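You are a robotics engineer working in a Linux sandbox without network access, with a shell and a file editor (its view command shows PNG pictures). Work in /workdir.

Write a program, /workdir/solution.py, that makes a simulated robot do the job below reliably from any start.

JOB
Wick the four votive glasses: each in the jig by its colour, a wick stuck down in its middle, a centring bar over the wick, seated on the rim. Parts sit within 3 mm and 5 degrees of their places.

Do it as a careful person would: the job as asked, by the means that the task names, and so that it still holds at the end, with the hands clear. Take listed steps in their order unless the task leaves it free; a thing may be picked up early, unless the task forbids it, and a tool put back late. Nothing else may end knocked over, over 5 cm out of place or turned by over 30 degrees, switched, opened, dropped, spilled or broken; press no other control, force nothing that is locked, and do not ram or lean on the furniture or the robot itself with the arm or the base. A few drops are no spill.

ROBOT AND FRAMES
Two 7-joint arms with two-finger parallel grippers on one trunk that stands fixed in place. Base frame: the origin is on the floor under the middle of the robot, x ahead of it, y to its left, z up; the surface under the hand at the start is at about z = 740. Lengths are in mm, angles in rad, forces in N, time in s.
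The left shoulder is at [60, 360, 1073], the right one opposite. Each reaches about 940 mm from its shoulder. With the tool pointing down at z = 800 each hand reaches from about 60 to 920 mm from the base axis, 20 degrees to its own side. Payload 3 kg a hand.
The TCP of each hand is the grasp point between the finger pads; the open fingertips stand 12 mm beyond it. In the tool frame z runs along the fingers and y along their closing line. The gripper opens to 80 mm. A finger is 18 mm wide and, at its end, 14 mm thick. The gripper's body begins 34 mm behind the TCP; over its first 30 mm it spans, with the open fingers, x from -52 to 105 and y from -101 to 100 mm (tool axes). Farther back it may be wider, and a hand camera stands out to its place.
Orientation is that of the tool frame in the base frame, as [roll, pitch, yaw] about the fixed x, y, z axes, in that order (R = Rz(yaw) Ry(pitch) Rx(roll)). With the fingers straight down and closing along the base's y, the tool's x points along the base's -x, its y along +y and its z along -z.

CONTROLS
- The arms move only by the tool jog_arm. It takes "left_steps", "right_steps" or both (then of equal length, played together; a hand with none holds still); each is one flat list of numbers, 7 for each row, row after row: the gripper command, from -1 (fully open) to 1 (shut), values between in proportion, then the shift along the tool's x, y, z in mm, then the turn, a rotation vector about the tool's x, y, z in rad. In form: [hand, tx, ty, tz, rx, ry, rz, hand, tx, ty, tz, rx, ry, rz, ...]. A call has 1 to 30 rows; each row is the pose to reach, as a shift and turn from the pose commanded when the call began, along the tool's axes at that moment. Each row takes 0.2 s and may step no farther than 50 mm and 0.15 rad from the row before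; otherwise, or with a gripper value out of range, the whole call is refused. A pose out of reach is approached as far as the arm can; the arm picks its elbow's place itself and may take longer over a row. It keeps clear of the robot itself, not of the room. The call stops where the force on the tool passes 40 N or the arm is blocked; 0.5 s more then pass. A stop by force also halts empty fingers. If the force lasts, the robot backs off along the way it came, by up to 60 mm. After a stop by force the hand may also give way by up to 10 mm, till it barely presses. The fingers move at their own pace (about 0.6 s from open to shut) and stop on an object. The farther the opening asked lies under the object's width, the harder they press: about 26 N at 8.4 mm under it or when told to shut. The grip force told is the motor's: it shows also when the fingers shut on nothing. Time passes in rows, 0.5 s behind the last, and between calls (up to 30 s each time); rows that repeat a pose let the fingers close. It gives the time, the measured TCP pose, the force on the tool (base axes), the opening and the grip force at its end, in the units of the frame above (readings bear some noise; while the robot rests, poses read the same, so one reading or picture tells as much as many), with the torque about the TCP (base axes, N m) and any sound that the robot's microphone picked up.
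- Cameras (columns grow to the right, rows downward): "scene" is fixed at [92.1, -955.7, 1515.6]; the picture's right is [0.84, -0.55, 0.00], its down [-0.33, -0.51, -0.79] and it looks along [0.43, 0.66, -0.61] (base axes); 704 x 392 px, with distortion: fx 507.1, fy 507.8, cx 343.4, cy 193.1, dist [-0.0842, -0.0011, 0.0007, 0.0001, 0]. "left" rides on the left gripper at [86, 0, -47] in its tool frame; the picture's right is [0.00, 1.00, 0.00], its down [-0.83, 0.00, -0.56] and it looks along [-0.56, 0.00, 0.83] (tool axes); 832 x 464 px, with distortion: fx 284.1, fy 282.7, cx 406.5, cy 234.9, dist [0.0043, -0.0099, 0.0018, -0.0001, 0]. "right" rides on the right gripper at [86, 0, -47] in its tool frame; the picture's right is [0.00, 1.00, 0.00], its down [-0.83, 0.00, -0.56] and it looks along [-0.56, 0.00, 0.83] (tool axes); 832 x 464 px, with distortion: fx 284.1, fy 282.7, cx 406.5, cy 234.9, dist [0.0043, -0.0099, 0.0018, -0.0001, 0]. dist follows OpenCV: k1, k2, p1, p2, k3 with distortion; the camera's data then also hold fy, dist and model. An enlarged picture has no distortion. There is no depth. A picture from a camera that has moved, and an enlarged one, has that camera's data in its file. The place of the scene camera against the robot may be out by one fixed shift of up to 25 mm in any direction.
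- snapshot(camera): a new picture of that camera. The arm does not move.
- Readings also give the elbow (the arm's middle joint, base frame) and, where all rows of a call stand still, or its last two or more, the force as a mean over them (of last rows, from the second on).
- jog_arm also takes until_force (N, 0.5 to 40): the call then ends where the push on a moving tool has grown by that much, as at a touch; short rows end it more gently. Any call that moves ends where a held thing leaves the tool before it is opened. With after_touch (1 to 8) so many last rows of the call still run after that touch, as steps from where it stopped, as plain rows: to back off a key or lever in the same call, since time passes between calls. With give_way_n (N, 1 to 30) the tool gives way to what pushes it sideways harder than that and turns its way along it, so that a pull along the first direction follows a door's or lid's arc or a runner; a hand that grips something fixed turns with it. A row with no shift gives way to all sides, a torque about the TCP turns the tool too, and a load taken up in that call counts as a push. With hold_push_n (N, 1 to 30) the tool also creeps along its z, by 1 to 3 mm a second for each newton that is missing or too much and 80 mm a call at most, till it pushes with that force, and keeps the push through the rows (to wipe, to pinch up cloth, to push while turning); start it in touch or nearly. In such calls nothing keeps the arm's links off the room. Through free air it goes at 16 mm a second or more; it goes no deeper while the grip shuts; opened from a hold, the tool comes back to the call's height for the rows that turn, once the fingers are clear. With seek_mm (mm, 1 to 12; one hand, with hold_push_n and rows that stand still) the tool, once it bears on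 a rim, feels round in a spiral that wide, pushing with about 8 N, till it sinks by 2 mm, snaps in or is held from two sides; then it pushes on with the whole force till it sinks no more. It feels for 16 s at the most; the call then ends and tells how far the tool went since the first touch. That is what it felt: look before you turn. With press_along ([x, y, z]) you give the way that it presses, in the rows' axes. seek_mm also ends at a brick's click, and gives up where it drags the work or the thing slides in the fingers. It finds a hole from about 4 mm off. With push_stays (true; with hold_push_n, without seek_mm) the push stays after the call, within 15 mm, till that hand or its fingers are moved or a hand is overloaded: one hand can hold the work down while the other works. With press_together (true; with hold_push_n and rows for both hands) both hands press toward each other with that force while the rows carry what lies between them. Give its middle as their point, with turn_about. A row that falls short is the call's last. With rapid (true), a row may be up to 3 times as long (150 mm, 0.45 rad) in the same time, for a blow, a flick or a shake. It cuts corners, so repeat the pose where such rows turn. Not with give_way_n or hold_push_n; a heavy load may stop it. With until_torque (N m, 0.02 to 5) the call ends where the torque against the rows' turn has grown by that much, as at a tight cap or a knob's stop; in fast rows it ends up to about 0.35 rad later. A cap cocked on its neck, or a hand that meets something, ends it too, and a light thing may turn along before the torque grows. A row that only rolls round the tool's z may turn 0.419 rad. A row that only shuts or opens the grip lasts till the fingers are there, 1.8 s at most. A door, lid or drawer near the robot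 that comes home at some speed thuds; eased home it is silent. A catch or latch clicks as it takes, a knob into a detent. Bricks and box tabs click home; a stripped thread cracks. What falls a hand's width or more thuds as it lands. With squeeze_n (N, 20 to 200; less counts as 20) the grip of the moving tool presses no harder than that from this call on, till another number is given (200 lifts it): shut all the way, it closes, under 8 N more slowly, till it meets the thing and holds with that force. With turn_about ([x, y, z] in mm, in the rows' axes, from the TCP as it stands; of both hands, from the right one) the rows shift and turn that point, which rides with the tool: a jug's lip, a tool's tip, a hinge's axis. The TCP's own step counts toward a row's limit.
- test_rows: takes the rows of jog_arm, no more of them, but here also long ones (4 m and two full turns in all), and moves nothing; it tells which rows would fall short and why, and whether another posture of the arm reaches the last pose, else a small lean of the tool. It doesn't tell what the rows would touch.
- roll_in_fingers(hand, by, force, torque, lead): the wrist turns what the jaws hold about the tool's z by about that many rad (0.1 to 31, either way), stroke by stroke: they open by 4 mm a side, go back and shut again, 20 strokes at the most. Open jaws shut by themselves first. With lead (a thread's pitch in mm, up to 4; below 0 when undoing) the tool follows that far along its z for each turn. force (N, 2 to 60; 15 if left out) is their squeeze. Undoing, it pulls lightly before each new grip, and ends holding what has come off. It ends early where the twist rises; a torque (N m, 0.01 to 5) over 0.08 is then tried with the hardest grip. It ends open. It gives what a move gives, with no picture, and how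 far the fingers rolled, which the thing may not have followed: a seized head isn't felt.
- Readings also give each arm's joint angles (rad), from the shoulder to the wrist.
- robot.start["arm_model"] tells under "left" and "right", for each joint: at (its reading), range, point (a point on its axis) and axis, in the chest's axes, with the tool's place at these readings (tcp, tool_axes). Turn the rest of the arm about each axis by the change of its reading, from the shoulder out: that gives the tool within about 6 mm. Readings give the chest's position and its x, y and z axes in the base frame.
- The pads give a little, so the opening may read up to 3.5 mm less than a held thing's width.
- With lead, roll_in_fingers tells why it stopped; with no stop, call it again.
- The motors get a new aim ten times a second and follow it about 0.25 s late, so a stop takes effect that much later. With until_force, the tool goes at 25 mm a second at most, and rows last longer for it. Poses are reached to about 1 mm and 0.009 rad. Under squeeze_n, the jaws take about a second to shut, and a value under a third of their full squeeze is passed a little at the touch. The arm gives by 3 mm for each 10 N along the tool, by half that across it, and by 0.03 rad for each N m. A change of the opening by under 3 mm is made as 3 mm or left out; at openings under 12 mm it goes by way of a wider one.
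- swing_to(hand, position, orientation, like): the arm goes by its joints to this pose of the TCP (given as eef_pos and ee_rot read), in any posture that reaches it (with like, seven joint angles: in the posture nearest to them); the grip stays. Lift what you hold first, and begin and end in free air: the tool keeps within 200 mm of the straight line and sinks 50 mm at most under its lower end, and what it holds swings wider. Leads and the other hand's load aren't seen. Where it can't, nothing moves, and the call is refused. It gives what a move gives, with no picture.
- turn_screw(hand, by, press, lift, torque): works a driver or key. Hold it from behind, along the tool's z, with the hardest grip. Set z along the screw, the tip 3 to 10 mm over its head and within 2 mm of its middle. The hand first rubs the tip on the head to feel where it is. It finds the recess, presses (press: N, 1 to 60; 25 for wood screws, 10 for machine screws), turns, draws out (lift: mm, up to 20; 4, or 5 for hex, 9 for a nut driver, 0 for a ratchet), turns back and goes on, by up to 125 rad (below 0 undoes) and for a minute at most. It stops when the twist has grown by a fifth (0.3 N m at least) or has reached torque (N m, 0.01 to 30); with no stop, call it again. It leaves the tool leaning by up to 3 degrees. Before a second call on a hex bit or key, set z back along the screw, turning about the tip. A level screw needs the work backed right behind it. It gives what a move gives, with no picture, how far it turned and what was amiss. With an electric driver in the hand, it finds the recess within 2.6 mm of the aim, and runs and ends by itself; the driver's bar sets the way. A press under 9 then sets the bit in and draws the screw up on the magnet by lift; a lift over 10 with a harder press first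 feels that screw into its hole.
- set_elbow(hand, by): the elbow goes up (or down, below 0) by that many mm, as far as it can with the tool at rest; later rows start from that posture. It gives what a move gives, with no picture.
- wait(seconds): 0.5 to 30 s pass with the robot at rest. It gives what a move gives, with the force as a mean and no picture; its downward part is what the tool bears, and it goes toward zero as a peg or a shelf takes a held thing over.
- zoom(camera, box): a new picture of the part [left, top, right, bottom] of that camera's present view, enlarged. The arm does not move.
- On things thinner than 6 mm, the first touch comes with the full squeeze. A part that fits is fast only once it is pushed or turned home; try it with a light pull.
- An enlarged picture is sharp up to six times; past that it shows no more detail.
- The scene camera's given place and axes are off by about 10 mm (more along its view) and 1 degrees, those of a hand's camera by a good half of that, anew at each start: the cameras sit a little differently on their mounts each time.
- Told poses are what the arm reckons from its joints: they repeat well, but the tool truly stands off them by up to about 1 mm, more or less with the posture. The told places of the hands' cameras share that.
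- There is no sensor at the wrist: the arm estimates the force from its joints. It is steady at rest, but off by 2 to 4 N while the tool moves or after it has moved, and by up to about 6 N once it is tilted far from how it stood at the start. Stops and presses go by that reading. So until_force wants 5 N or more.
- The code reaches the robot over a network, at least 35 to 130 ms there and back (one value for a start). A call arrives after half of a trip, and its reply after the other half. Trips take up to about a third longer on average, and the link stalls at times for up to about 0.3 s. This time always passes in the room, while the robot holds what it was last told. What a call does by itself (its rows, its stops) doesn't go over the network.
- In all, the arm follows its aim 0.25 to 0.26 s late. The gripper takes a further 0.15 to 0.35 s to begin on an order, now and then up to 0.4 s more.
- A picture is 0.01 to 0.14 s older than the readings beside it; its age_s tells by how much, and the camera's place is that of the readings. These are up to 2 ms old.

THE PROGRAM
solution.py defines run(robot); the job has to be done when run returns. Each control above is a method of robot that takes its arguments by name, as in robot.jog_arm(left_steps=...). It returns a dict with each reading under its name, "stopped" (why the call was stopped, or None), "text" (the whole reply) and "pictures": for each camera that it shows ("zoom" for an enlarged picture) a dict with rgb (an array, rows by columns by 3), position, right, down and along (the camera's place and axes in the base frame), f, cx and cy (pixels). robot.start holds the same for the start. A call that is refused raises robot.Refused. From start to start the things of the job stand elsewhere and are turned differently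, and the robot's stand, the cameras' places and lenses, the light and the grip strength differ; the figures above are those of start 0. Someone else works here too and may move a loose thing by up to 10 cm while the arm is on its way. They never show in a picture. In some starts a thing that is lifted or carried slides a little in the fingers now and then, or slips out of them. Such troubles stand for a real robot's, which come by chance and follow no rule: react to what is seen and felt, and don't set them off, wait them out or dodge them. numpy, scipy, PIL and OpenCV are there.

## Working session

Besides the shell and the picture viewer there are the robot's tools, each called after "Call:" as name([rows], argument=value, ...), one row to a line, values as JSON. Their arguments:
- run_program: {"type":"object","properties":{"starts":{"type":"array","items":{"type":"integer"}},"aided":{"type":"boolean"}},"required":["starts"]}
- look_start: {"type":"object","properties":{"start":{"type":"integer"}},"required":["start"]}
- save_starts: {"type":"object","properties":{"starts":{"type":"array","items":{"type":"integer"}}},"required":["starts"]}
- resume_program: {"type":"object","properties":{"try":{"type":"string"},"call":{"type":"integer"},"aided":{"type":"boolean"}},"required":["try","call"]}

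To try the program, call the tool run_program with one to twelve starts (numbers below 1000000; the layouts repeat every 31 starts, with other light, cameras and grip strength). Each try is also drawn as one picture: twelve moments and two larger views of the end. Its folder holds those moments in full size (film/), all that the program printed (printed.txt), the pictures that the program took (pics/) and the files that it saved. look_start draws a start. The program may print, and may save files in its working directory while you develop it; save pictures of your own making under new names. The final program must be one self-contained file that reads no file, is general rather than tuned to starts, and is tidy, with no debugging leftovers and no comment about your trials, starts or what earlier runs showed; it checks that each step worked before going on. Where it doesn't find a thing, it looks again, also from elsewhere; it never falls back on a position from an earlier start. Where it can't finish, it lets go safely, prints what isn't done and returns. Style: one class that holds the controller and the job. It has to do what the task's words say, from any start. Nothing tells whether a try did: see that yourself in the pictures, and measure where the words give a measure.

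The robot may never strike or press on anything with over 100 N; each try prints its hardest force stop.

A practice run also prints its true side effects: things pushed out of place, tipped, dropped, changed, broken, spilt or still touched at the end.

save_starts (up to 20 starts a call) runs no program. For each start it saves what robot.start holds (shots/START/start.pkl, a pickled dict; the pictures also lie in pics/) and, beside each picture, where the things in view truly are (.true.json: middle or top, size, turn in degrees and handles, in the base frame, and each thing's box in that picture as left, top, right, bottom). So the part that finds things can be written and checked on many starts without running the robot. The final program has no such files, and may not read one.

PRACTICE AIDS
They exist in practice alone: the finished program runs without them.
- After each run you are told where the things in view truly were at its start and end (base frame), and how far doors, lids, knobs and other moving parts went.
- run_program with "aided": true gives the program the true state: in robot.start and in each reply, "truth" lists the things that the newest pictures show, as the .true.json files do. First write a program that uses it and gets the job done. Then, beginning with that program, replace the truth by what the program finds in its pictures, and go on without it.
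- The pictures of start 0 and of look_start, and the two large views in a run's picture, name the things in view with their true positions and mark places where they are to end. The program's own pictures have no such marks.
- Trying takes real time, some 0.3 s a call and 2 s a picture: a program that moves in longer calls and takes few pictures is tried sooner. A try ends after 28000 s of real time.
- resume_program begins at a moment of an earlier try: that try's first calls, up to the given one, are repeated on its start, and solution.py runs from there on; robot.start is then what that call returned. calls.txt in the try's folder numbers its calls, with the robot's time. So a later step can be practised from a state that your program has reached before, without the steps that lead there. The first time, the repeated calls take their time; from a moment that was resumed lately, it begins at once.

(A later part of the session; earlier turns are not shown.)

```bash
cd /workdir; mkdir -p dev; cat > dev/mont.py <<'E'
import pickle,numpy as np,cv2,json
for cam in ['scene','right','left']:
  for k in range(0,31,12):
    ims=[]
    for s in range(k,k+12):
        try: d=pickle.load(open(f'shots/{s}/start.pkl','rb'))
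        except: ims.append(np.zeros_like(ims[0])); continue
        im=cv2.resize(d['pictures'][cam]['rgb'][:,:,::-1].copy(),(660,368),interpolation=cv2.INTER_AREA)
        cv2.putText(im,str(s),(5,25),0,1,(0,0,255),2)
        ims.append(im)
    cv2.imwrite(f'dev/m_{cam}_{k}.jpg',np.vstack([np.hstack(ims[i:i+3]) for i in range(0,12,3)]))
for s in range(31):
    d=pickle.load(open(f'shots/{s}/start.pkl','rb'))
    T={}
    for c in ['scene','left','right']:
        for t in json.load(open(f'shots/{s}/pics/000_{c}.true.json'))['things']:
            T[(t['name'],tuple(t['centre']))]=t
    print(s,d['left_eef_pos'],d['right_eef_pos'],d['chest position'],d['pictures']['scene']['position'],d['pictures']['left']['f'],d['pictures']['left']['rgb'].shape)
    for nm in ['glass','wick','bar']:
        print('   ',nm,[(t['name'][:2],*[int(x) for x in t['centre'][:2]],int(t['yaw'])) for t in T.values() if nm in t['name']], set((tuple(t['size']),tuple(t['foot_top_z'])) for t in T.values() if nm in t['name']))
    o=[t for t in T.values() if not any(n in t['name'] for n in ['glass','wick','bar'])]
    if o: print(o)
E
python3 dev/mont.py
```

```text
0 [550.6, 186.9, 1058.6] [498.1, -183.0, 1026.5] [-0.0, 0.0, 1073.1] [  92.1 -955.7 1515.6] 284.1 (464, 832, 3)
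    glass [('gr', 735, 197, 124), ('pi', 381, -34, 179), ('bl', 500, 80, 16), ('ye', 757, 45, 43)] {((54.0, 54.0, 62.0), (740.0, 802.0))}
    wick [('vo', 611, -497, -85), ('vo', 665, -492, -85), ('vo', 719, -488, -85), ('vo', 772, -483, -85)] {((20.0, 20.0, 92.0), (744.0, 836.0))}
    bar [('ce', 513, -551, 163), ('ce', 606, -615, 128), ('ce', 782, -607, -122), ('ce', 782, -680, -159)] {((72.0, 18.0, 16.0), (740.0, 756.0))}
1 [479.6, 206.7, 1059.8] [612.8, -171.9, 1065.8] [-0.1, -0.2, 1073.0] [  24.1 -880.2 1430.4] 284.1 (464, 832, 3)
    glass [('gr', 549, 232, 51), ('pi', 525, 30, -106), ('bl', 524, 130, 72), ('ye', 697, 76, 55)] {((54.0, 54.0, 62.0), (740.0, 802.0))}
    wick [('vo', 579, -471, -73), ('vo', 631, -456, -73), ('vo', 682, -440, -73), ('vo', 734, -425, -73)] {((20.0, 20.0, 92.0), (744.0, 836.0))}
    bar [('ce', 680, -700, 73), ('ce', 643, -613, -57), ('ce', 820, -518, -74), ('ce', 764, -647, 71)] {((72.0, 18.0, 16.0), (740.0, 756.0))}
[{'name': 'leaflet', 'centre': [912.0, -118.0, 873.0], 'size': [420.0, 193.0, 265.0], 'yaw': -102.0, 'tilt': 0, 'foot_top_z': [740.0, 1005.0], 'box': [254, 231, 609, 509]}, {'name': 'release board', 'centre': [656.0, -448.0, 742.0], 'size': [70.0, 220.0, 4.0], 'yaw': -73.0, 'tilt': 0, 'foot_top_z': [740.0, 744.0], 'box': [102, 47, 267, 229]}]
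2 [499.2, 146.9, 981.6] [609.4, -309.8, 1063.0] [-0.1, -0.1, 1073.0] [ 130.3 -844.  1450.2] 284.1 (464, 832, 3)
    glass [('gr', 775, 129, -122), ('pi', 508, -106, 47), ('bl', 524, 2, 166), ('ye', 756, -54, 69)] {((54.0, 54.0, 62.0), (740.0, 802.0))}
    wick [('vo', 501, -450, -119), ('vo', 548, -476, -119), ('vo', 596, -503, -119), ('vo', 643, -529, -119)] {((20.0, 20.0, 92.0), (744.0, 836.0))}
    bar [('ce', 445, -645, -92), ('ce', 628, -637, -12), ('ce', 707, -647, -92), ('ce', 790, -563, -166)] {((72.0, 18.0, 16.0), (740.0, 756.0))}
[{'name': 'release board', 'centre': [571.0, -489.0, 742.0], 'size': [70.0, 220.0, 4.0], 'yaw': -119.0, 'tilt': 0, 'foot_top_z': [740.0, 744.0], 'box': [213, -28, 318, 185]}, {'name': 'leaflet', 'centre': [932.0, -297.0, 873.0], 'size': [420.0, 193.0, 265.0], 'yaw': -83.0, 'tilt': 0, 'foot_top_z': [740.0, 1005.0], 'box': [260, 256, 600, 503]}]
3 [529.3, 334.5, 1046.7] [479.5, -72.5, 1024.6] [0.1, -0.2, 1073.0] [   58.8 -1286.7  2012.6] 284.1 (464, 832, 3)
    glass [('gr', 652, 290, 54), ('pi', 547, 53, -77), ('bl', 569, 196, 178), ('ye', 710, 166, -66)] {((54.0, 54.0, 62.0), (740.0, 802.0))}
    wick [('vo', 539, -403, -91), ('vo', 593, -404, -91), ('vo', 647, -404, -91), ('vo', 701, -405, -91)] {((20.0, 20.0, 92.0), (744.0, 836.0))}
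    bar [('ce', 563, -485, 151), ('ce', 615, -575, -86), ('ce', 664, -529, 105), ('ce', 779, -490, -169)] {((72.0, 18.0, 16.0), (740.0, 756.0))}
4 [525.8, 229.7, 1054.2] [506.8, -114.1, 1069.4] [-0.0, 0.2, 1073.1] [  78.3 -645.8 1485.1] 284.1 (464, 832, 3)
    glass [('gr', 705, 182, 27), ('pi', 545, 61, -148), ('bl', 457, 200, 112), ('ye', 826, -7, -165)] {((54.0, 54.0, 62.0), (740.0, 802.0))}
    wick [('vo', 754, -333, -98), ('vo', 808, -340, -98), ('vo', 861, -348, -98), ('vo', 914, -355, -98)] {((20.0, 20.0, 92.0), (744.0, 836.0))}
    bar [('ce', 511, -403, 114), ('ce', 603, -446, -83), ('ce', 645, -410, -86), ('ce', 792, -459, -108)] {((72.0, 18.0, 16.0), (740.0, 756.0))}
5 [594.8, 336.4, 1082.1] [621.1, -161.5, 994.5] [-0.0, -0.0, 1072.8] [  -66.4 -1113.2  1564.9] 284.1 (464, 832, 3)
    glass [('gr', 866, 156, 119), ('pi', 571, 137, 102), ('bl', 455, 189, -90), ('ye', 687, 136, -131)] {((54.0, 54.0, 62.0), (740.0, 802.0))}
    wick [('vo', 562, -418, -83), ('vo', 616, -411, -83), ('vo', 670, -405, -83), ('vo', 723, -398, -83)] {((20.0, 20.0, 92.0), (744.0, 836.0))}
    bar [('ce', 533, -478, 94), ('ce', 578, -571, -61), ('ce', 745, -463, 21), ('ce', 824, -548, 56)] {((72.0, 18.0, 16.0), (740.0, 756.0))}
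[{'name': 'leaflet', 'centre': [863.0, -129.0, 873.0], 'size': [420.0, 193.0, 265.0], 'yaw': -86.0, 'tilt': 0, 'foot_top_z': [740.0, 1005.0], 'box': [213, 252, 655, 552]}, {'name': 'release board', 'centre': [642.0, -408.0, 742.0], 'size': [70.0, 220.0, 4.0], 'yaw': -83.0, 'tilt': 0, 'foot_top_z': [740.0, 744.0], 'box': [76, 42, 253, 251]}]
6 [497.3, 190.8, 1081.8] [505.6, -148.3, 1012.0] [-0.0, 0.2, 1073.1] [ 201.  -789.2 1593.5] 284.1 (464, 832, 3)
    glass [('gr', 675, 212, 166), ('pi', 579, 72, 21), ('bl', 539, 173, 49), ('ye', 605, -16, -179)] {((54.0, 54.0, 62.0), (740.0, 802.0))}
    wick [('vo', 472, -434, -122), ('vo', 518, -463, -122), ('vo', 564, -491, -122), ('vo', 610, -520, -122)] {((20.0, 20.0, 92.0), (744.0, 836.0))}
    bar [('ce', 479, -721, -158), ('ce', 612, -688, -114), ('ce', 682, -627, 99), ('ce', 869, -598, -111)] {((72.0, 18.0, 16.0), (740.0, 756.0))}
[{'name': 'leaflet', 'centre': [857.0, -187.0, 873.0], 'size': [420.0, 193.0, 265.0], 'yaw': -81.0, 'tilt': 0, 'foot_top_z': [740.0, 1005.0], 'box': [196, 290, 571, 553]}, {'name': 'release board', 'centre': [540.0, -477.0, 742.0], 'size': [70.0, 220.0, 4.0], 'yaw': -122.0, 'tilt': 0, 'foot_top_z': [740.0, 744.0], 'box': [63, 52, 152, 251]}]
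7 [490.4, 226.5, 1061.2] [571.4, -196.4, 1056.1] [0.0, 0.1, 1073.2] [  159.4 -1393.7  1301.1] 284.1 (464, 832, 3)
    glass [('gr', 708, 162, -22), ('pi', 530, 69, -86), ('bl', 546, 240, 177), ('ye', 710, 36, 72)] {((54.0, 54.0, 62.0), (740.0, 802.0))}
    wick [('vo', 630, -436, -89), ('vo', 684, -435, -89), ('vo', 738, -434, -89), ('vo', 792, -433, -89)] {((20.0, 20.0, 92.0), (744.0, 836.0))}
    bar [('ce', 633, -709, -176), ('ce', 584, -533, -121), ('ce', 627, -631, -128), ('ce', 898, -571, 164)] {((72.0, 18.0, 16.0), (740.0, 756.0))}
[{'name': 'leaflet', 'centre': [885.0, -110.0, 873.0], 'size': [420.0, 193.0, 265.0], 'yaw': -85.0, 'tilt': 0, 'foot_top_z': [740.0, 1005.0], 'box': [310, 255, 642, 511]}, {'name': 'release board', 'centre': [710.0, -435.0, 742.0], 'size': [70.0, 220.0, 4.0], 'yaw': -89.0, 'tilt': 0, 'foot_top_z': [740.0, 744.0], 'box': [187, 150, 287, 280]}]
8 [501.0, 305.1, 1007.6] [604.3, -224.7, 1070.3] [-0.0, -0.0, 1073.1] [ 145.3 -805.8 1476.3] 284.1 (464, 832, 3)
    glass [('gr', 734, 219, 39), ('pi', 552, -81, -144), ('bl', 611, 211, 54), ('ye', 808, 32, 5)] {((54.0, 54.0, 62.0), (740.0, 802.0))}
    wick [('vo', 616, -488, -65), ('vo', 665, -466, -65), ('vo', 714, -443, -65), ('vo', 763, -420, -65)] {((20.0, 20.0, 92.0), (744.0, 836.0))}
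    bar [('ce', 590, -671, 115), ('ce', 699, -618, -67), ('ce', 767, -613, -59), ('ce', 858, -507, -102)] {((72.0, 18.0, 16.0), (740.0, 756.0))}
[{'name': 'release board', 'centre': [688.0, -455.0, 742.0], 'size': [70.0, 220.0, 4.0], 'yaw': -65.0, 'tilt': 0, 'foot_top_z': [740.0, 744.0], 'box': [172, 106, 313, 252]}]
9 [429.7, 298.6, 1034.0] [616.7, -192.7, 1035.2] [-0.1, 0.0, 1072.9] [ 342.5  375.6 1660.2] 284.1 (464, 832, 3)
    glass [('gr', 791, 180, 42), ('pi', 524, 149, -156), ('bl', 688, 240, -63), ('ye', 659, 128, -29)] {((54.0, 54.0, 62.0), (740.0, 802.0))}
    wick [('vo', 683, -428, -84), ('vo', 737, -423, -84), ('vo', 790, -418, -84), ('vo', 844, -413, -84)] {((20.0, 20.0, 92.0), (744.0, 836.0))}
    bar [('ce', 585, -496, -8), ('ce', 609, -572, -172), ('ce', 706, -518, -100), ('ce', 886, -509, -174)] {((72.0, 18.0, 16.0), (740.0, 756.0))}
[{'name': 'release board', 'centre': [762.0, -421.0, 742.0], 'size': [70.0, 220.0, 4.0], 'yaw': -84.0, 'tilt': 0, 'foot_top_z': [740.0, 744.0], 'box': [187, 157, 298, 290]}, {'name': 'leaflet', 'centre': [994.0, -120.0, 873.0], 'size': [420.0, 193.0, 265.0], 'yaw': -93.0, 'tilt': 0, 'foot_top_z': [740.0, 1005.0], 'box': [298, 295, 619, 500]}]
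10 [495.2, 239.8, 1026.6] [625.5, -170.1, 998.6] [-0.1, 0.2, 1072.8] [ 208.6 -758.  1552.5] 284.1 (464, 832, 3)
    glass [('gr', 686, 162, 96), ('pi', 470, 113, -157), ('bl', 491, 229, -89), ('ye', 723, -32, -103)] {((54.0, 54.0, 62.0), (740.0, 802.0))}
    wick [('vo', 635, -412, -76), ('vo', 687, -399, -76), ('vo', 740, -386, -76), ('vo', 792, -373, -76)] {((20.0, 20.0, 92.0), (744.0, 836.0))}
    bar [('ce', 470, -509, -53), ('ce', 535, -383, -68), ('ce', 752, -558, -105), ('ce', 824, -520, -5)] {((72.0, 18.0, 16.0), (740.0, 756.0))}
[{'name': 'release board', 'centre': [713.0, -392.0, 742.0], 'size': [70.0, 220.0, 4.0], 'yaw': -76.0, 'tilt': 0, 'foot_top_z': [740.0, 744.0], 'box': [145, 123, 298, 286]}, {'name': 'leaflet', 'centre': [958.0, -260.0, 873.0], 'size': [420.0, 193.0, 265.0], 'yaw': -91.0, 'tilt': 0, 'foot_top_z': [740.0, 1005.0], 'box': [173, 300, 509, 498]}]
11 [463.3, 345.1, 989.3] [519.2, -141.7, 1002.2] [-0.0, 0.1, 1073.1] [ -116.5 -1075.4  1566.5] 284.1 (464, 832, 3)
    glass [('gr', 674, 237, 72), ('pi', 451, 4, 90), ('bl', 516, 251, 46), ('ye', 635, 151, 108)] {((54.0, 54.0, 62.0), (740.0, 802.0))}
    wick [('vo', 668, -440, -93), ('vo', 722, -443, -93), ('vo', 776, -446, -93), ('vo', 830, -449, -93)] {((20.0, 20.0, 92.0), (744.0, 836.0))}
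    bar [('ce', 521, -486, -73), ('ce', 647, -572, -60), ('ce', 580, -592, -95), ('ce', 717, -575, 92)] {((72.0, 18.0, 16.0), (740.0, 756.0))}
[{'name': 'leaflet', 'centre': [861.0, -124.0, 873.0], 'size': [420.0, 193.0, 265.0], 'yaw': -89.0, 'tilt': 0, 'foot_top_z': [740.0, 1005.0], 'box': [247, 299, 600, 497]}]
12 [443.4, 278.3, 1083.3] [557.3, -94.9, 1029.8] [-0.1, 0.0, 1073.1] [ 401.4 -862.9 1577.4] 284.1 (464, 832, 3)
    glass [('gr', 631, 218, -119), ('pi', 443, 213, -38), ('bl', 789, 311, 165), ('ye', 805, 106, 65)] {((54.0, 54.0, 62.0), (740.0, 802.0))}
    wick [('vo', 586, -340, -101), ('vo', 639, -350, -101), ('vo', 692, -360, -101), ('vo', 745, -370, -101)] {((20.0, 20.0, 92.0), (744.0, 836.0))}
    bar [('ce', 611, -552, -77), ('ce', 675, -485, 47), ('ce', 746, -517, -116), ('ce', 898, -533, -167)] {((72.0, 18.0, 16.0), (740.0, 756.0))}
[{'name': 'release board', 'centre': [665.0, -355.0, 742.0], 'size': [70.0, 220.0, 4.0], 'yaw': -101.0, 'tilt': 0, 'foot_top_z': [740.0, 744.0], 'box': [161, 127, 249, 279]}]
13 [615.3, 319.0, 990.6] [481.8, -236.3, 993.9] [-0.1, -0.0, 1073.1] [  229.2 -1023.   1892.9] 284.1 (464, 832, 3)
    glass [('gr', 763, 91, -121), ('pi', 503, 1, 105), ('bl', 665, 103, -144), ('ye', 727, -14, -113)] {((54.0, 54.0, 62.0), (740.0, 802.0))}
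    wick [('vo', 535, -445, -97), ('vo', 588, -452, -97), ('vo', 642, -459, -97), ('vo', 696, -466, -97)] {((20.0, 20.0, 92.0), (744.0, 836.0))}
    bar [('ce', 524, -680, 31), ('ce', 602, -578, -119), ('ce', 787, -505, -122), ('ce', 725, -664, 12)] {((72.0, 18.0, 16.0), (740.0, 756.0))}
[{'name': 'release board', 'centre': [614.0, -455.0, 742.0], 'size': [70.0, 220.0, 4.0], 'yaw': -97.0, 'tilt': 0, 'foot_top_z': [740.0, 744.0], 'box': [172, 158, 269, 306]}]
14 [530.6, 245.0, 1032.1] [638.9, -206.9, 1061.8] [0.3, 0.1, 1073.0] [   99.5 -1081.2  1730.3] 284.1 (464, 832, 3)
    glass [('gr', 853, 109, -113), ('pi', 585, 54, 86), ('bl', 670, 166, -63), ('ye', 746, 19, -180)] {((54.0, 54.0, 62.0), (740.0, 802.0))}
    wick [('vo', 565, -423, -108), ('vo', 616, -439, -108), ('vo', 668, -456, -108), ('vo', 719, -472, -108)] {((20.0, 20.0, 92.0), (744.0, 836.0))}
    bar [('ce', 591, -587, -167), ('ce', 690, -625, -75), ('ce', 841, -457, -74), ('ce', 846, -613, -97)] {((72.0, 18.0, 16.0), (740.0, 756.0))}
[{'name': 'leaflet', 'centre': [903.0, -177.0, 873.0], 'size': [420.0, 193.0, 265.0], 'yaw': -86.0, 'tilt': 0, 'foot_top_z': [740.0, 1005.0], 'box': [259, 227, 603, 476]}, {'name': 'release board', 'centre': [641.0, -447.0, 742.0], 'size': [70.0, 220.0, 4.0], 'yaw': -108.0, 'tilt': 0, 'foot_top_z': [740.0, 744.0], 'box': [178, 17, 250, 208]}]
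15 [526.0, 191.3, 1068.5] [515.2, -279.4, 1057.0] [0.0, -0.1, 1073.0] [  70.1 -828.3 1471.6] 284.1 (464, 832, 3)
    glass [('gr', 652, 52, 89), ('pi', 481, -13, -174), ('bl', 539, 125, 112), ('ye', 720, -155, 87)] {((54.0, 54.0, 62.0), (740.0, 802.0))}
    wick [('vo', 619, -496, -95), ('vo', 673, -502, -95), ('vo', 727, -507, -95), ('vo', 780, -512, -95)] {((20.0, 20.0, 92.0), (744.0, 836.0))}
    bar [('ce', 489, -574, -135), ('ce', 646, -611, -64), ('ce', 765, -666, -109), ('ce', 894, -575, -91)] {((72.0, 18.0, 16.0), (740.0, 756.0))}
[{'name': 'release board', 'centre': [699.0, -504.0, 742.0], 'size': [70.0, 220.0, 4.0], 'yaw': -95.0, 'tilt': 0, 'foot_top_z': [740.0, 744.0], 'box': [216, 185, 291, 301]}, {'name': 'leaflet', 'centre': [890.0, -222.0, 873.0], 'size': [420.0, 193.0, 265.0], 'yaw': -94.0, 'tilt': 0, 'foot_top_z': [740.0, 1005.0], 'box': [278, 287, 595, 521]}]
16 [639.3, 157.5, 1071.6] [546.1, -359.7, 996.4] [0.1, 0.0, 1073.2] [  255.  -1222.7  1671.4] 284.1 (464, 832, 3)
    glass [('gr', 689, 45, -127), ('pi', 487, -99, 77), ('bl', 529, 111, -58), ('ye', 783, -113, 57)] {((54.0, 54.0, 62.0), (740.0, 802.0))}
    wick [('vo', 653, -448, -91), ('vo', 707, -449, -91), ('vo', 761, -450, -91), ('vo', 815, -452, -91)] {((20.0, 20.0, 92.0), (744.0, 836.0))}
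    bar [('ce', 548, -625, 53), ('ce', 626, -619, -107), ('ce', 712, -633, -87), ('ce', 798, -599, 124)] {((72.0, 18.0, 16.0), (740.0, 756.0))}
[{'name': 'release board', 'centre': [733.0, -450.0, 742.0], 'size': [70.0, 220.0, 4.0], 'yaw': -91.0, 'tilt': 0, 'foot_top_z': [740.0, 744.0], 'box': [307, 205, 371, 322]}]
17 [489.8, 184.7, 1012.5] [622.5, -168.9, 1010.7] [0.1, 0.1, 1073.0] [ 244.6 -941.1 1905.2] 284.1 (464, 832, 3)
    glass [('gr', 818, 175, 45), ('pi', 528, -18, 157), ('bl', 518, 133, -158), ('ye', 829, 17, 18)] {((54.0, 54.0, 62.0), (740.0, 802.0))}
    wick [('vo', 612, -411, -93), ('vo', 666, -414, -93), ('vo', 720, -417, -93), ('vo', 774, -420, -93)] {((20.0, 20.0, 92.0), (744.0, 836.0))}
    bar [('ce', 473, -453, -30), ('ce', 635, -584, -65), ('ce', 657, -506, -25), ('ce', 757, -624, -13)] {((72.0, 18.0, 16.0), (740.0, 756.0))}
[{'name': 'release board', 'centre': [692.0, -415.0, 742.0], 'size': [70.0, 220.0, 4.0], 'yaw': -93.0, 'tilt': 0, 'foot_top_z': [740.0, 744.0], 'box': [134, 100, 256, 269]}, {'name': 'leaflet', 'centre': [980.0, -255.0, 873.0], 'size': [420.0, 193.0, 265.0], 'yaw': -85.0, 'tilt': 0, 'foot_top_z': [740.0, 1005.0], 'box': [197, 298, 513, 523]}]
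18 [507.2, 231.6, 1032.3] [494.6, -202.5, 1031.7] [-0.1, -0.1, 1072.9] [ 337.5 -799.9 1730.3] 284.1 (464, 832, 3)
    glass [('gr', 768, 107, 43), ('pi', 470, 59, 171), ('bl', 645, 199, 170), ('ye', 788, -41, 95)] {((54.0, 54.0, 62.0), (740.0, 802.0))}
    wick [('vo', 723, -437, -105), ('vo', 775, -451, -105), ('vo', 827, -466, -105), ('vo', 879, -480, -105)] {((20.0, 20.0, 92.0), (744.0, 836.0))}
    bar [('ce', 561, -638, -4), ('ce', 589, -561, -109), ('ce', 621, -458, -81), ('ce', 821, -702, -28)] {((72.0, 18.0, 16.0), (740.0, 756.0))}
19 [483.7, 258.1, 1056.3] [598.7, -245.1, 1068.8] [-0.0, -0.2, 1073.1] [  417.6 -1026.9  1388.7] 284.1 (464, 832, 3)
    glass [('gr', 741, 220, -64), ('pi', 476, 30, -152), ('bl', 548, 207, -39), ('ye', 723, 43, 12)] {((54.0, 54.0, 62.0), (740.0, 802.0))}
    wick [('vo', 679, -405, -77), ('vo', 731, -393, -77), ('vo', 784, -380, -77), ('vo', 836, -368, -77)] {((20.0, 20.0, 92.0), (744.0, 836.0))}
    bar [('ce', 469, -425, 23), ('ce', 545, -527, -71), ('ce', 719, -510, -68), ('ce', 883, -566, -70)] {((72.0, 18.0, 16.0), (740.0, 756.0))}
[{'name': 'release board', 'centre': [757.0, -387.0, 742.0], 'size': [70.0, 220.0, 4.0], 'yaw': -77.0, 'tilt': 0, 'foot_top_z': [740.0, 744.0], 'box': [256, 160, 356, 287]}]
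20 [490.1, 215.9, 1033.5] [526.2, -271.6, 1040.3] [0.1, -0.0, 1073.1] [  244.2 -1033.1  1375. ] 284.1 (464, 832, 3)
    glass [('gr', 800, 133, 122), ('pi', 478, -164, 43), ('bl', 541, 135, 18), ('ye', 759, -55, 9)] {((54.0, 54.0, 62.0), (740.0, 802.0))}
    wick [('vo', 504, -532, -76), ('vo', 556, -519, -76), ('vo', 608, -505, -76), ('vo', 661, -492, -76)] {((20.0, 20.0, 92.0), (744.0, 836.0))}
    bar [('ce', 480, -634, 98), ('ce', 750, -529, -97), ('ce', 616, -679, -95), ('ce', 825, -623, -120)] {((72.0, 18.0, 16.0), (740.0, 756.0))}
[{'name': 'release board', 'centre': [581.0, -512.0, 742.0], 'size': [70.0, 220.0, 4.0], 'yaw': -76.0, 'tilt': 0, 'foot_top_z': [740.0, 744.0], 'box': [136, 73, 287, 245]}, {'name': 'leaflet', 'centre': [919.0, -349.0, 873.0], 'size': [420.0, 193.0, 265.0], 'yaw': -86.0, 'tilt': 0, 'foot_top_z': [740.0, 1005.0], 'box': [210, 297, 504, 481]}]
21 [533.0, 335.9, 984.9] [633.9, -177.6, 1055.0] [0.1, 0.0, 1073.2] [  130.3 -1172.8  1634.2] 284.1 (464, 832, 3)
    glass [('gr', 691, 216, -8), ('pi', 573, 133, 143), ('bl', 459, 246, 40), ('ye', 698, 106, 66)] {((54.0, 54.0, 62.0), (740.0, 802.0))}
    wick [('vo', 675, -331, -93), ('vo', 729, -334, -93), ('vo', 783, -338, -93), ('vo', 837, -341, -93)] {((20.0, 20.0, 92.0), (744.0, 836.0))}
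    bar [('ce', 557, -407, 115), ('ce', 629, -593, 13), ('ce', 805, -500, -123), ('ce', 727, -597, -10)] {((72.0, 18.0, 16.0), (740.0, 756.0))}
[{'name': 'leaflet', 'centre': [890.0, -61.0, 873.0], 'size': [420.0, 193.0, 265.0], 'yaw': -89.0, 'tilt': 0, 'foot_top_z': [740.0, 1005.0], 'box': [326, 232, 688, 487]}, {'name': 'release board', 'centre': [755.0, -336.0, 742.0], 'size': [70.0, 220.0, 4.0], 'yaw': -93.0, 'tilt': 0, 'foot_top_z': [740.0, 744.0], 'box': [259, 136, 331, 271]}]
22 [483.5, 216.5, 1054.3] [618.7, -230.9, 1052.7] [0.1, -0.0, 1072.9] [ 100.5 -761.3 1410.1] 284.1 (464, 832, 3)
    glass [('gr', 789, 242, -10), ('pi', 533, 64, -66), ('bl', 573, 154, -29), ('ye', 762, 36, 161)] {((54.0, 54.0, 62.0), (740.0, 802.0))}
    wick [('vo', 708, -419, -84), ('vo', 762, -413, -84), ('vo', 816, -407, -84), ('vo', 869, -401, -84)] {((20.0, 20.0, 92.0), (744.0, 836.0))}
    bar [('ce', 562, -411, -173), ('ce', 507, -553, -57), ('ce', 811, -528, -97), ('ce', 672, -508, -122)] {((72.0, 18.0, 16.0), (740.0, 756.0))}
[{'name': 'release board', 'centre': [788.0, -410.0, 742.0], 'size': [70.0, 220.0, 4.0], 'yaw': -84.0, 'tilt': 0, 'foot_top_z': [740.0, 744.0], 'box': [238, 169, 331, 292]}, {'name': 'leaflet', 'centre': [943.0, -109.0, 873.0], 'size': [420.0, 193.0, 265.0], 'yaw': -96.0, 'tilt': 0, 'foot_top_z': [740.0, 1005.0], 'box': [324, 258, 637, 512]}]
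23 [535.8, 368.5, 997.5] [624.2, -158.2, 1067.8] [0.1, -0.1, 1073.0] [ 282.5 -842.9 1466.2] 284.1 (464, 832, 3)
    glass [('gr', 684, 254, 45), ('pi', 519, 44, 148), ('bl', 460, 306, -12), ('ye', 768, 163, -73)] {((54.0, 54.0, 62.0), (740.0, 802.0))}
    wick [('vo', 629, -353, -87), ('vo', 683, -351, -87), ('vo', 737, -348, -87), ('vo', 791, -346, -87)] {((20.0, 20.0, 92.0), (744.0, 836.0))}
    bar [('ce', 514, -364, -95), ('ce', 641, -536, -112), ('ce', 718, -444, -94), ('ce', 791, -503, 48)] {((72.0, 18.0, 16.0), (740.0, 756.0))}
[{'name': 'release board', 'centre': [709.0, -350.0, 742.0], 'size': [70.0, 220.0, 4.0], 'yaw': -87.0, 'tilt': 0, 'foot_top_z': [740.0, 744.0], 'box': [220, 104, 318, 250]}, {'name': 'leaflet', 'centre': [970.0, -21.0, 873.0], 'size': [420.0, 193.0, 265.0], 'yaw': -91.0, 'tilt': 0, 'foot_top_z': [740.0, 1005.0], 'box': [357, 271, 641, 468]}]
24 [509.6, 223.3, 1051.9] [548.8, -220.5, 1085.9] [0.1, -0.1, 1073.1] [-108.4 -981.6 1787.7] 284.1 (464, 832, 3)
    glass [('gr', 767, 32, -55), ('pi', 633, 18, -57), ('bl', 757, 125, -29), ('ye', 740, -83, 15)] {((54.0, 54.0, 62.0), (740.0, 802.0))}
    wick [('vo', 604, -571, -87), ('vo', 658, -569, -87), ('vo', 712, -566, -87), ('vo', 766, -564, -87)] {((20.0, 20.0, 92.0), (744.0, 836.0))}
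    bar [('ce', 667, -748, 109), ('ce', 849, -569, -124), ('ce', 735, -713, -106), ('ce', 816, -786, 47)] {((72.0, 18.0, 16.0), (740.0, 756.0))}
25 [514.2, 284.6, 1080.6] [618.7, -197.3, 1086.8] [0.0, -0.0, 1073.0] [ 281.5 -901.6 1492.3] 284.1 (464, 832, 3)
    glass [('gr', 849, 92, -101), ('pi', 472, 29, -67), ('bl', 590, 107, 79), ('ye', 727, 63, -22)] {((54.0, 54.0, 62.0), (740.0, 802.0))}
    wick [('vo', 562, -401, -100), ('vo', 615, -410, -100), ('vo', 668, -419, -100), ('vo', 721, -428, -100)] {((20.0, 20.0, 92.0), (744.0, 836.0))}
    bar [('ce', 451, -628, 118), ('ce', 659, -521, -95), ('ce', 737, -529, -98), ('ce', 698, -639, 78)] {((72.0, 18.0, 16.0), (740.0, 756.0))}
[{'name': 'leaflet', 'centre': [916.0, -183.0, 873.0], 'size': [420.0, 193.0, 265.0], 'yaw': -90.0, 'tilt': 0, 'foot_top_z': [740.0, 1005.0], 'box': [242, 246, 580, 468]}, {'name': 'release board', 'centre': [641.0, -415.0, 742.0], 'size': [70.0, 220.0, 4.0], 'yaw': -100.0, 'tilt': 0, 'foot_top_z': [740.0, 744.0], 'box': [193, 36, 274, 213]}]
26 [585.6, 123.7, 1069.7] [585.1, -298.1, 990.9] [-0.0, 0.0, 1073.0] [-101.8 -918.4 1452.4] 284.1 (464, 832, 3)
    glass [('gr', 720, 123, 27), ('pi', 431, -66, -33), ('bl', 550, -36, -80), ('ye', 641, -4, 3)] {((54.0, 54.0, 62.0), (740.0, 802.0))}
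    wick [('vo', 600, -573, -90), ('vo', 654, -573, -90), ('vo', 708, -573, -90), ('vo', 762, -573, -90)] {((20.0, 20.0, 92.0), (744.0, 836.0))}
    bar [('ce', 447, -584, -5), ('ce', 632, -658, -4), ('ce', 731, -667, -94), ('ce', 851, -753, 51)] {((72.0, 18.0, 16.0), (740.0, 756.0))}
[{'name': 'leaflet', 'centre': [823.0, -307.0, 873.0], 'size': [420.0, 193.0, 265.0], 'yaw': -91.0, 'tilt': 0, 'foot_top_z': [740.0, 1005.0], 'box': [204, 255, 612, 508]}, {'name': 'release board', 'centre': [680.0, -573.0, 742.0], 'size': [70.0, 220.0, 4.0], 'yaw': -90.0, 'tilt': 0, 'foot_top_z': [740.0, 744.0], 'box': [109, 135, 237, 291]}]
27 [582.4, 229.1, 1061.4] [589.2, -282.4, 1062.7] [0.2, 0.0, 1072.9] [  148.9 -1031.2  1406.3] 284.1 (464, 832, 3)
    glass [('gr', 890, 46, 38), ('pi', 539, -40, -11), ('bl', 678, 70, 27), ('ye', 659, -47, -167)] {((54.0, 54.0, 62.0), (740.0, 802.0))}
    wick [('vo', 686, -585, -83), ('vo', 740, -578, -83), ('vo', 793, -572, -83), ('vo', 847, -565, -83)] {((20.0, 20.0, 92.0), (744.0, 836.0))}
    bar [('ce', 443, -499, -57), ('ce', 637, -722, -123), ('ce', 623, -620, -96), ('ce', 686, -816, -35)] {((72.0, 18.0, 16.0), (740.0, 756.0))}
[{'name': 'leaflet', 'centre': [898.0, -246.0, 873.0], 'size': [420.0, 193.0, 265.0], 'yaw': -90.0, 'tilt': 0, 'foot_top_z': [740.0, 1005.0], 'box': [260, 263, 613, 500]}]
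28 [486.0, 251.1, 1001.6] [653.4, -192.0, 1003.0] [0.0, -0.0, 1072.9] [  251.9 -1060.3  1770. ] 284.1 (464, 832, 3)
    glass [('gr', 671, 211, -166), ('pi', 437, 106, 53), ('bl', 480, 271, -116), ('ye', 738, -45, -2)] {((54.0, 54.0, 62.0), (740.0, 802.0))}
    wick [('vo', 609, -354, -73), ('vo', 660, -338, -73), ('vo', 712, -322, -73), ('vo', 764, -306, -73)] {((20.0, 20.0, 92.0), (744.0, 836.0))}
    bar [('ce', 523, -401, 132), ('ce', 645, -511, -99), ('ce', 777, -510, -98), ('ce', 825, -382, 90)] {((72.0, 18.0, 16.0), (740.0, 756.0))}
[{'name': 'release board', 'centre': [685.0, -330.0, 742.0], 'size': [70.0, 220.0, 4.0], 'yaw': -73.0, 'tilt': 0, 'foot_top_z': [740.0, 744.0], 'box': [200, 49, 357, 250]}, {'name': 'leaflet', 'centre': [949.0, -76.0, 873.0], 'size': [420.0, 193.0, 265.0], 'yaw': -87.0, 'tilt': 0, 'foot_top_z': [740.0, 1005.0], 'box': [324, 276, 697, 519]}]
29 [590.5, 236.7, 1015.4] [640.3, -265.6, 1069.3] [0.2, 0.1, 1073.1] [ 183.5 -827.7 1522.4] 284.1 (464, 832, 3)
    glass [('gr', 762, 145, -155), ('pi', 498, -19, -55), ('bl', 763, 243, -86), ('ye', 769, 41, 2)] {((54.0, 54.0, 62.0), (740.0, 802.0))}
    wick [('vo', 630, -401, -96), ('vo', 684, -407, -96), ('vo', 738, -412, -96), ('vo', 791, -418, -96)] {((20.0, 20.0, 92.0), (744.0, 836.0))}
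    bar [('ce', 592, -503, 31), ('ce', 669, -566, -69), ('ce', 859, -483, -77), ('ce', 780, -638, -14)] {((72.0, 18.0, 16.0), (740.0, 756.0))}
[{'name': 'release board', 'centre': [710.0, -409.0, 742.0], 'size': [70.0, 220.0, 4.0], 'yaw': -96.0, 'tilt': 0, 'foot_top_z': [740.0, 744.0], 'box': [278, 98, 340, 246]}, {'name': 'leaflet', 'centre': [991.0, -165.0, 873.0], 'size': [420.0, 193.0, 265.0], 'yaw': -84.0, 'tilt': 0, 'foot_top_z': [740.0, 1005.0], 'box': [336, 272, 622, 490]}]
30 [560.0, 172.9, 1011.0] [527.1, -209.9, 1009.2] [0.1, -0.1, 1073.1] [ 437.9 -925.6 1932.4] 284.1 (464, 832, 3)
    glass [('gr', 695, 102, 136), ('pi', 432, -113, 112), ('bl', 594, 189, -131), ('ye', 705, -54, 77)] {((54.0, 54.0, 62.0), (740.0, 802.0))}
    wick [('vo', 696, -468, -84), ('vo', 750, -463, -84), ('vo', 803, -457, -84), ('vo', 857, -451, -84)] {((20.0, 20.0, 92.0), (744.0, 836.0))}
    bar [('ce', 574, -455, 170), ('ce', 533, -603, -82), ('ce', 630, -548, -92), ('ce', 720, -583, 174)] {((72.0, 18.0, 16.0), (740.0, 756.0))}
[{'name': 'leaflet', 'centre': [908.0, -151.0, 873.0], 'size': [420.0, 193.0, 265.0], 'yaw': -74.0, 'tilt': 0, 'foot_top_z': [740.0, 1005.0], 'box': [306, 292, 665, 555]}, {'name': 'release board', 'centre': [776.0, -460.0, 742.0], 'size': [70.0, 220.0, 4.0], 'yaw': -84.0, 'tilt': 0, 'foot_top_z': [740.0, 744.0], 'box': [186, 238, 292, 344]}]
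```

View /workdir/dev/m_scene_0.jpg

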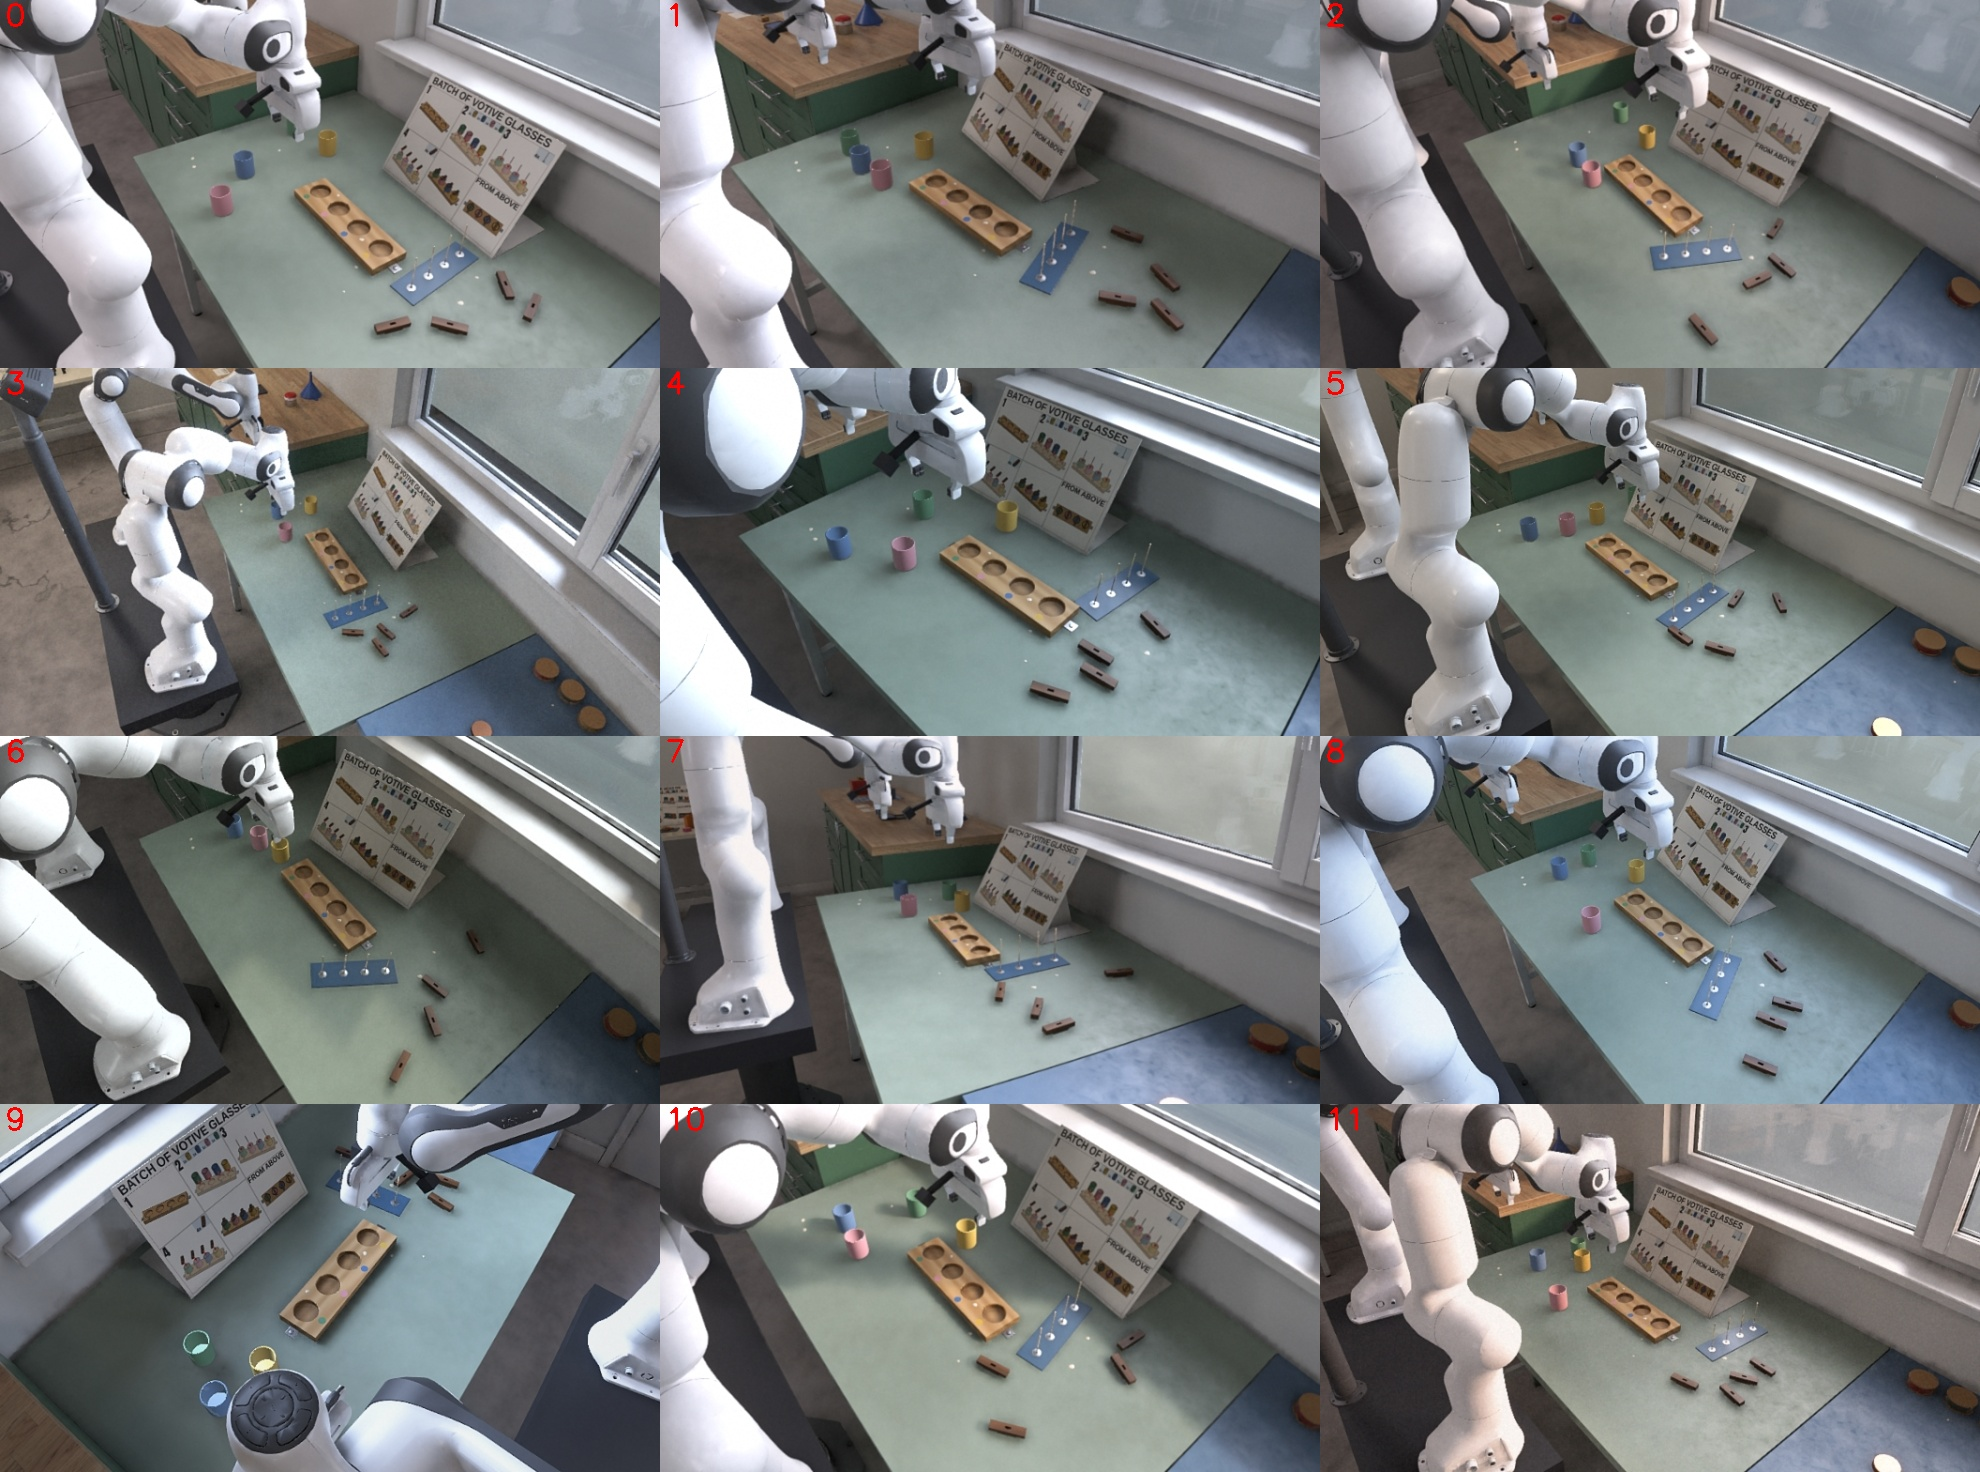

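```bash
cd /workdir; cat > dev/base.py <<'E'
import pickle
import numpy as np, cv2
from scipy.spatial.transform import Rotation as Rot

def down(yaw=0.0, pitch=0.0):
    R0 = np.diag([-1.0, 1.0, -1.0])
    return Rot.from_euler('z', yaw).as_matrix() @ Rot.from_euler('y', pitch).as_matrix() @ R0

class Base:
    def __init__(self, robot):
        self.robot = robot
        self.last = robot.start
        self.grip = {h: (-1.0 if robot.start[h+'_gripper_width']>78 else 1.0) for h in ('left','right')}
        self.n = 0
    def pose(self, h):
        return np.array(self.last[h + '_eef_pos'], float), Rot.from_euler('xyz', self.last[h + '_ee_rot']).as_matrix()
    def move(self, h, p=None, R=None, grip=None, step=40.0, hold=0, **kw):
        p0, R0 = self.pose(h)
        p = p0 if p is None else np.asarray(p, float)
        R = R0 if R is None else R
        if grip is not None: self.grip[h] = grip
        d = R0.T @ (p - p0); w = Rot.from_matrix(R0.T @ R).as_rotvec()
        n = max(1, int(np.ceil(np.linalg.norm(d) / step)), int(np.ceil(np.linalg.norm(w) / 0.14)))
        n = min(n, 30 - hold)
        rows = [[self.grip[h], *(d * k / n), *(w * k / n)] for k in range(1, n + 1)]
        rows += [rows[-1]] * hold
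        self.last = self.robot.jog_arm(**{h + '_steps': [float(x) for r in rows for x in r]}, **kw)
        q, Q = self.pose(h)
        print(h, 't', self.last['time_s'], 'to', p.round(1), 'err', (q - p).round(2), Rot.from_matrix(Q @ R.T).as_rotvec().round(4), 'F', self.last[h + '_contact_force'], 'w', self.last[h + '_gripper_width'], self.last[h + '_gripper_force'], self.last['stopped'], list(self.last['pictures']))
        return self.last
    def save(self, name, r):
        pickle.dump(r, open(name + '.pkl', 'wb'))
    def snap(self, h, name):
        r = self.robot.snapshot(camera=h); self.save(name, r); return r
    def zoom(self, h, box, name):
        r = self.robot.zoom(camera=h, box=[int(b) for b in box]); self.save(name, r); return r
    def zoom_at(self, h, P, half, name):
        p, R = self.pose(h)
        c = p + R @ np.array([86, 0, -47.]); A = np.array([[0, 1, 0], [-.827, 0, -.562], [-.562, 0, .827]]) @ R.T
        v = A @ (np.asarray(P) - c); u = 406.5 + 284 * v[0] / v[2]; w = 235 + 283 * v[1] / v[2]
        return self.zoom(h, [max(0,u - half[0]), max(0,w - half[1]), min(832,u + half[0]), min(464,w + half[1])], name)
E
cat dev/base.py > solution.py; cat >> solution.py <<'E'
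def run(robot):
    b = Base(robot)
    r=b.zoom('scene', [400, 70, 610, 280], 'leaf_scene')
    print(r['text']); print({k:(v if k!='rgb' else v.shape) for k,v in r['pictures']['zoom'].items()})
    r=b.move('right', [640, -260, 980], down(0, -0.55))
    print(r['text']); print(r.keys())
    r=b.snap('right', 'leaf0'); print(r['text'])
    b.zoom('right', [150, 0, 680, 400], 'leaf1')
    b.move('right', [570, -497, 850], down(0, 0))
    b.snap('right', 'wick0')
    r=b.zoom_at('right', [611, -497, 790], [100, 100], 'wick1')
    print({k:(v if k!='rgb' else v.shape) for k,v in r['pictures']['zoom'].items()})
    b.zoom_at('right', [611, -497, 750], [40, 30], 'wick2')
    b.zoom_at('right', [611, -497, 830], [40, 30], 'wick3')
    b.move('right', [513, -551, 850], down(0, 0))
    b.snap('right', 'bar0')
    b.zoom_at('right', [513, -551, 750], [100, 100], 'bar1')
    b.move('right', [530, -551, 900], down(0, 0.5))
    b.zoom_at('right', [513, -551, 750], [70, 70], 'bar2')
    b.move('right', [560, -245, 930], down(0, 0.3))
    b.snap('right', 'jig0')
    b.zoom('right', [0,0,832,464], 'jig1')
    b.move('left', [480, 80, 870], down(0, 0))
    b.snap('left', 'gl0')
    b.zoom_at('left', [500, 80, 780], [100, 100], 'gl1')
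E
```

```text
(no output)
```

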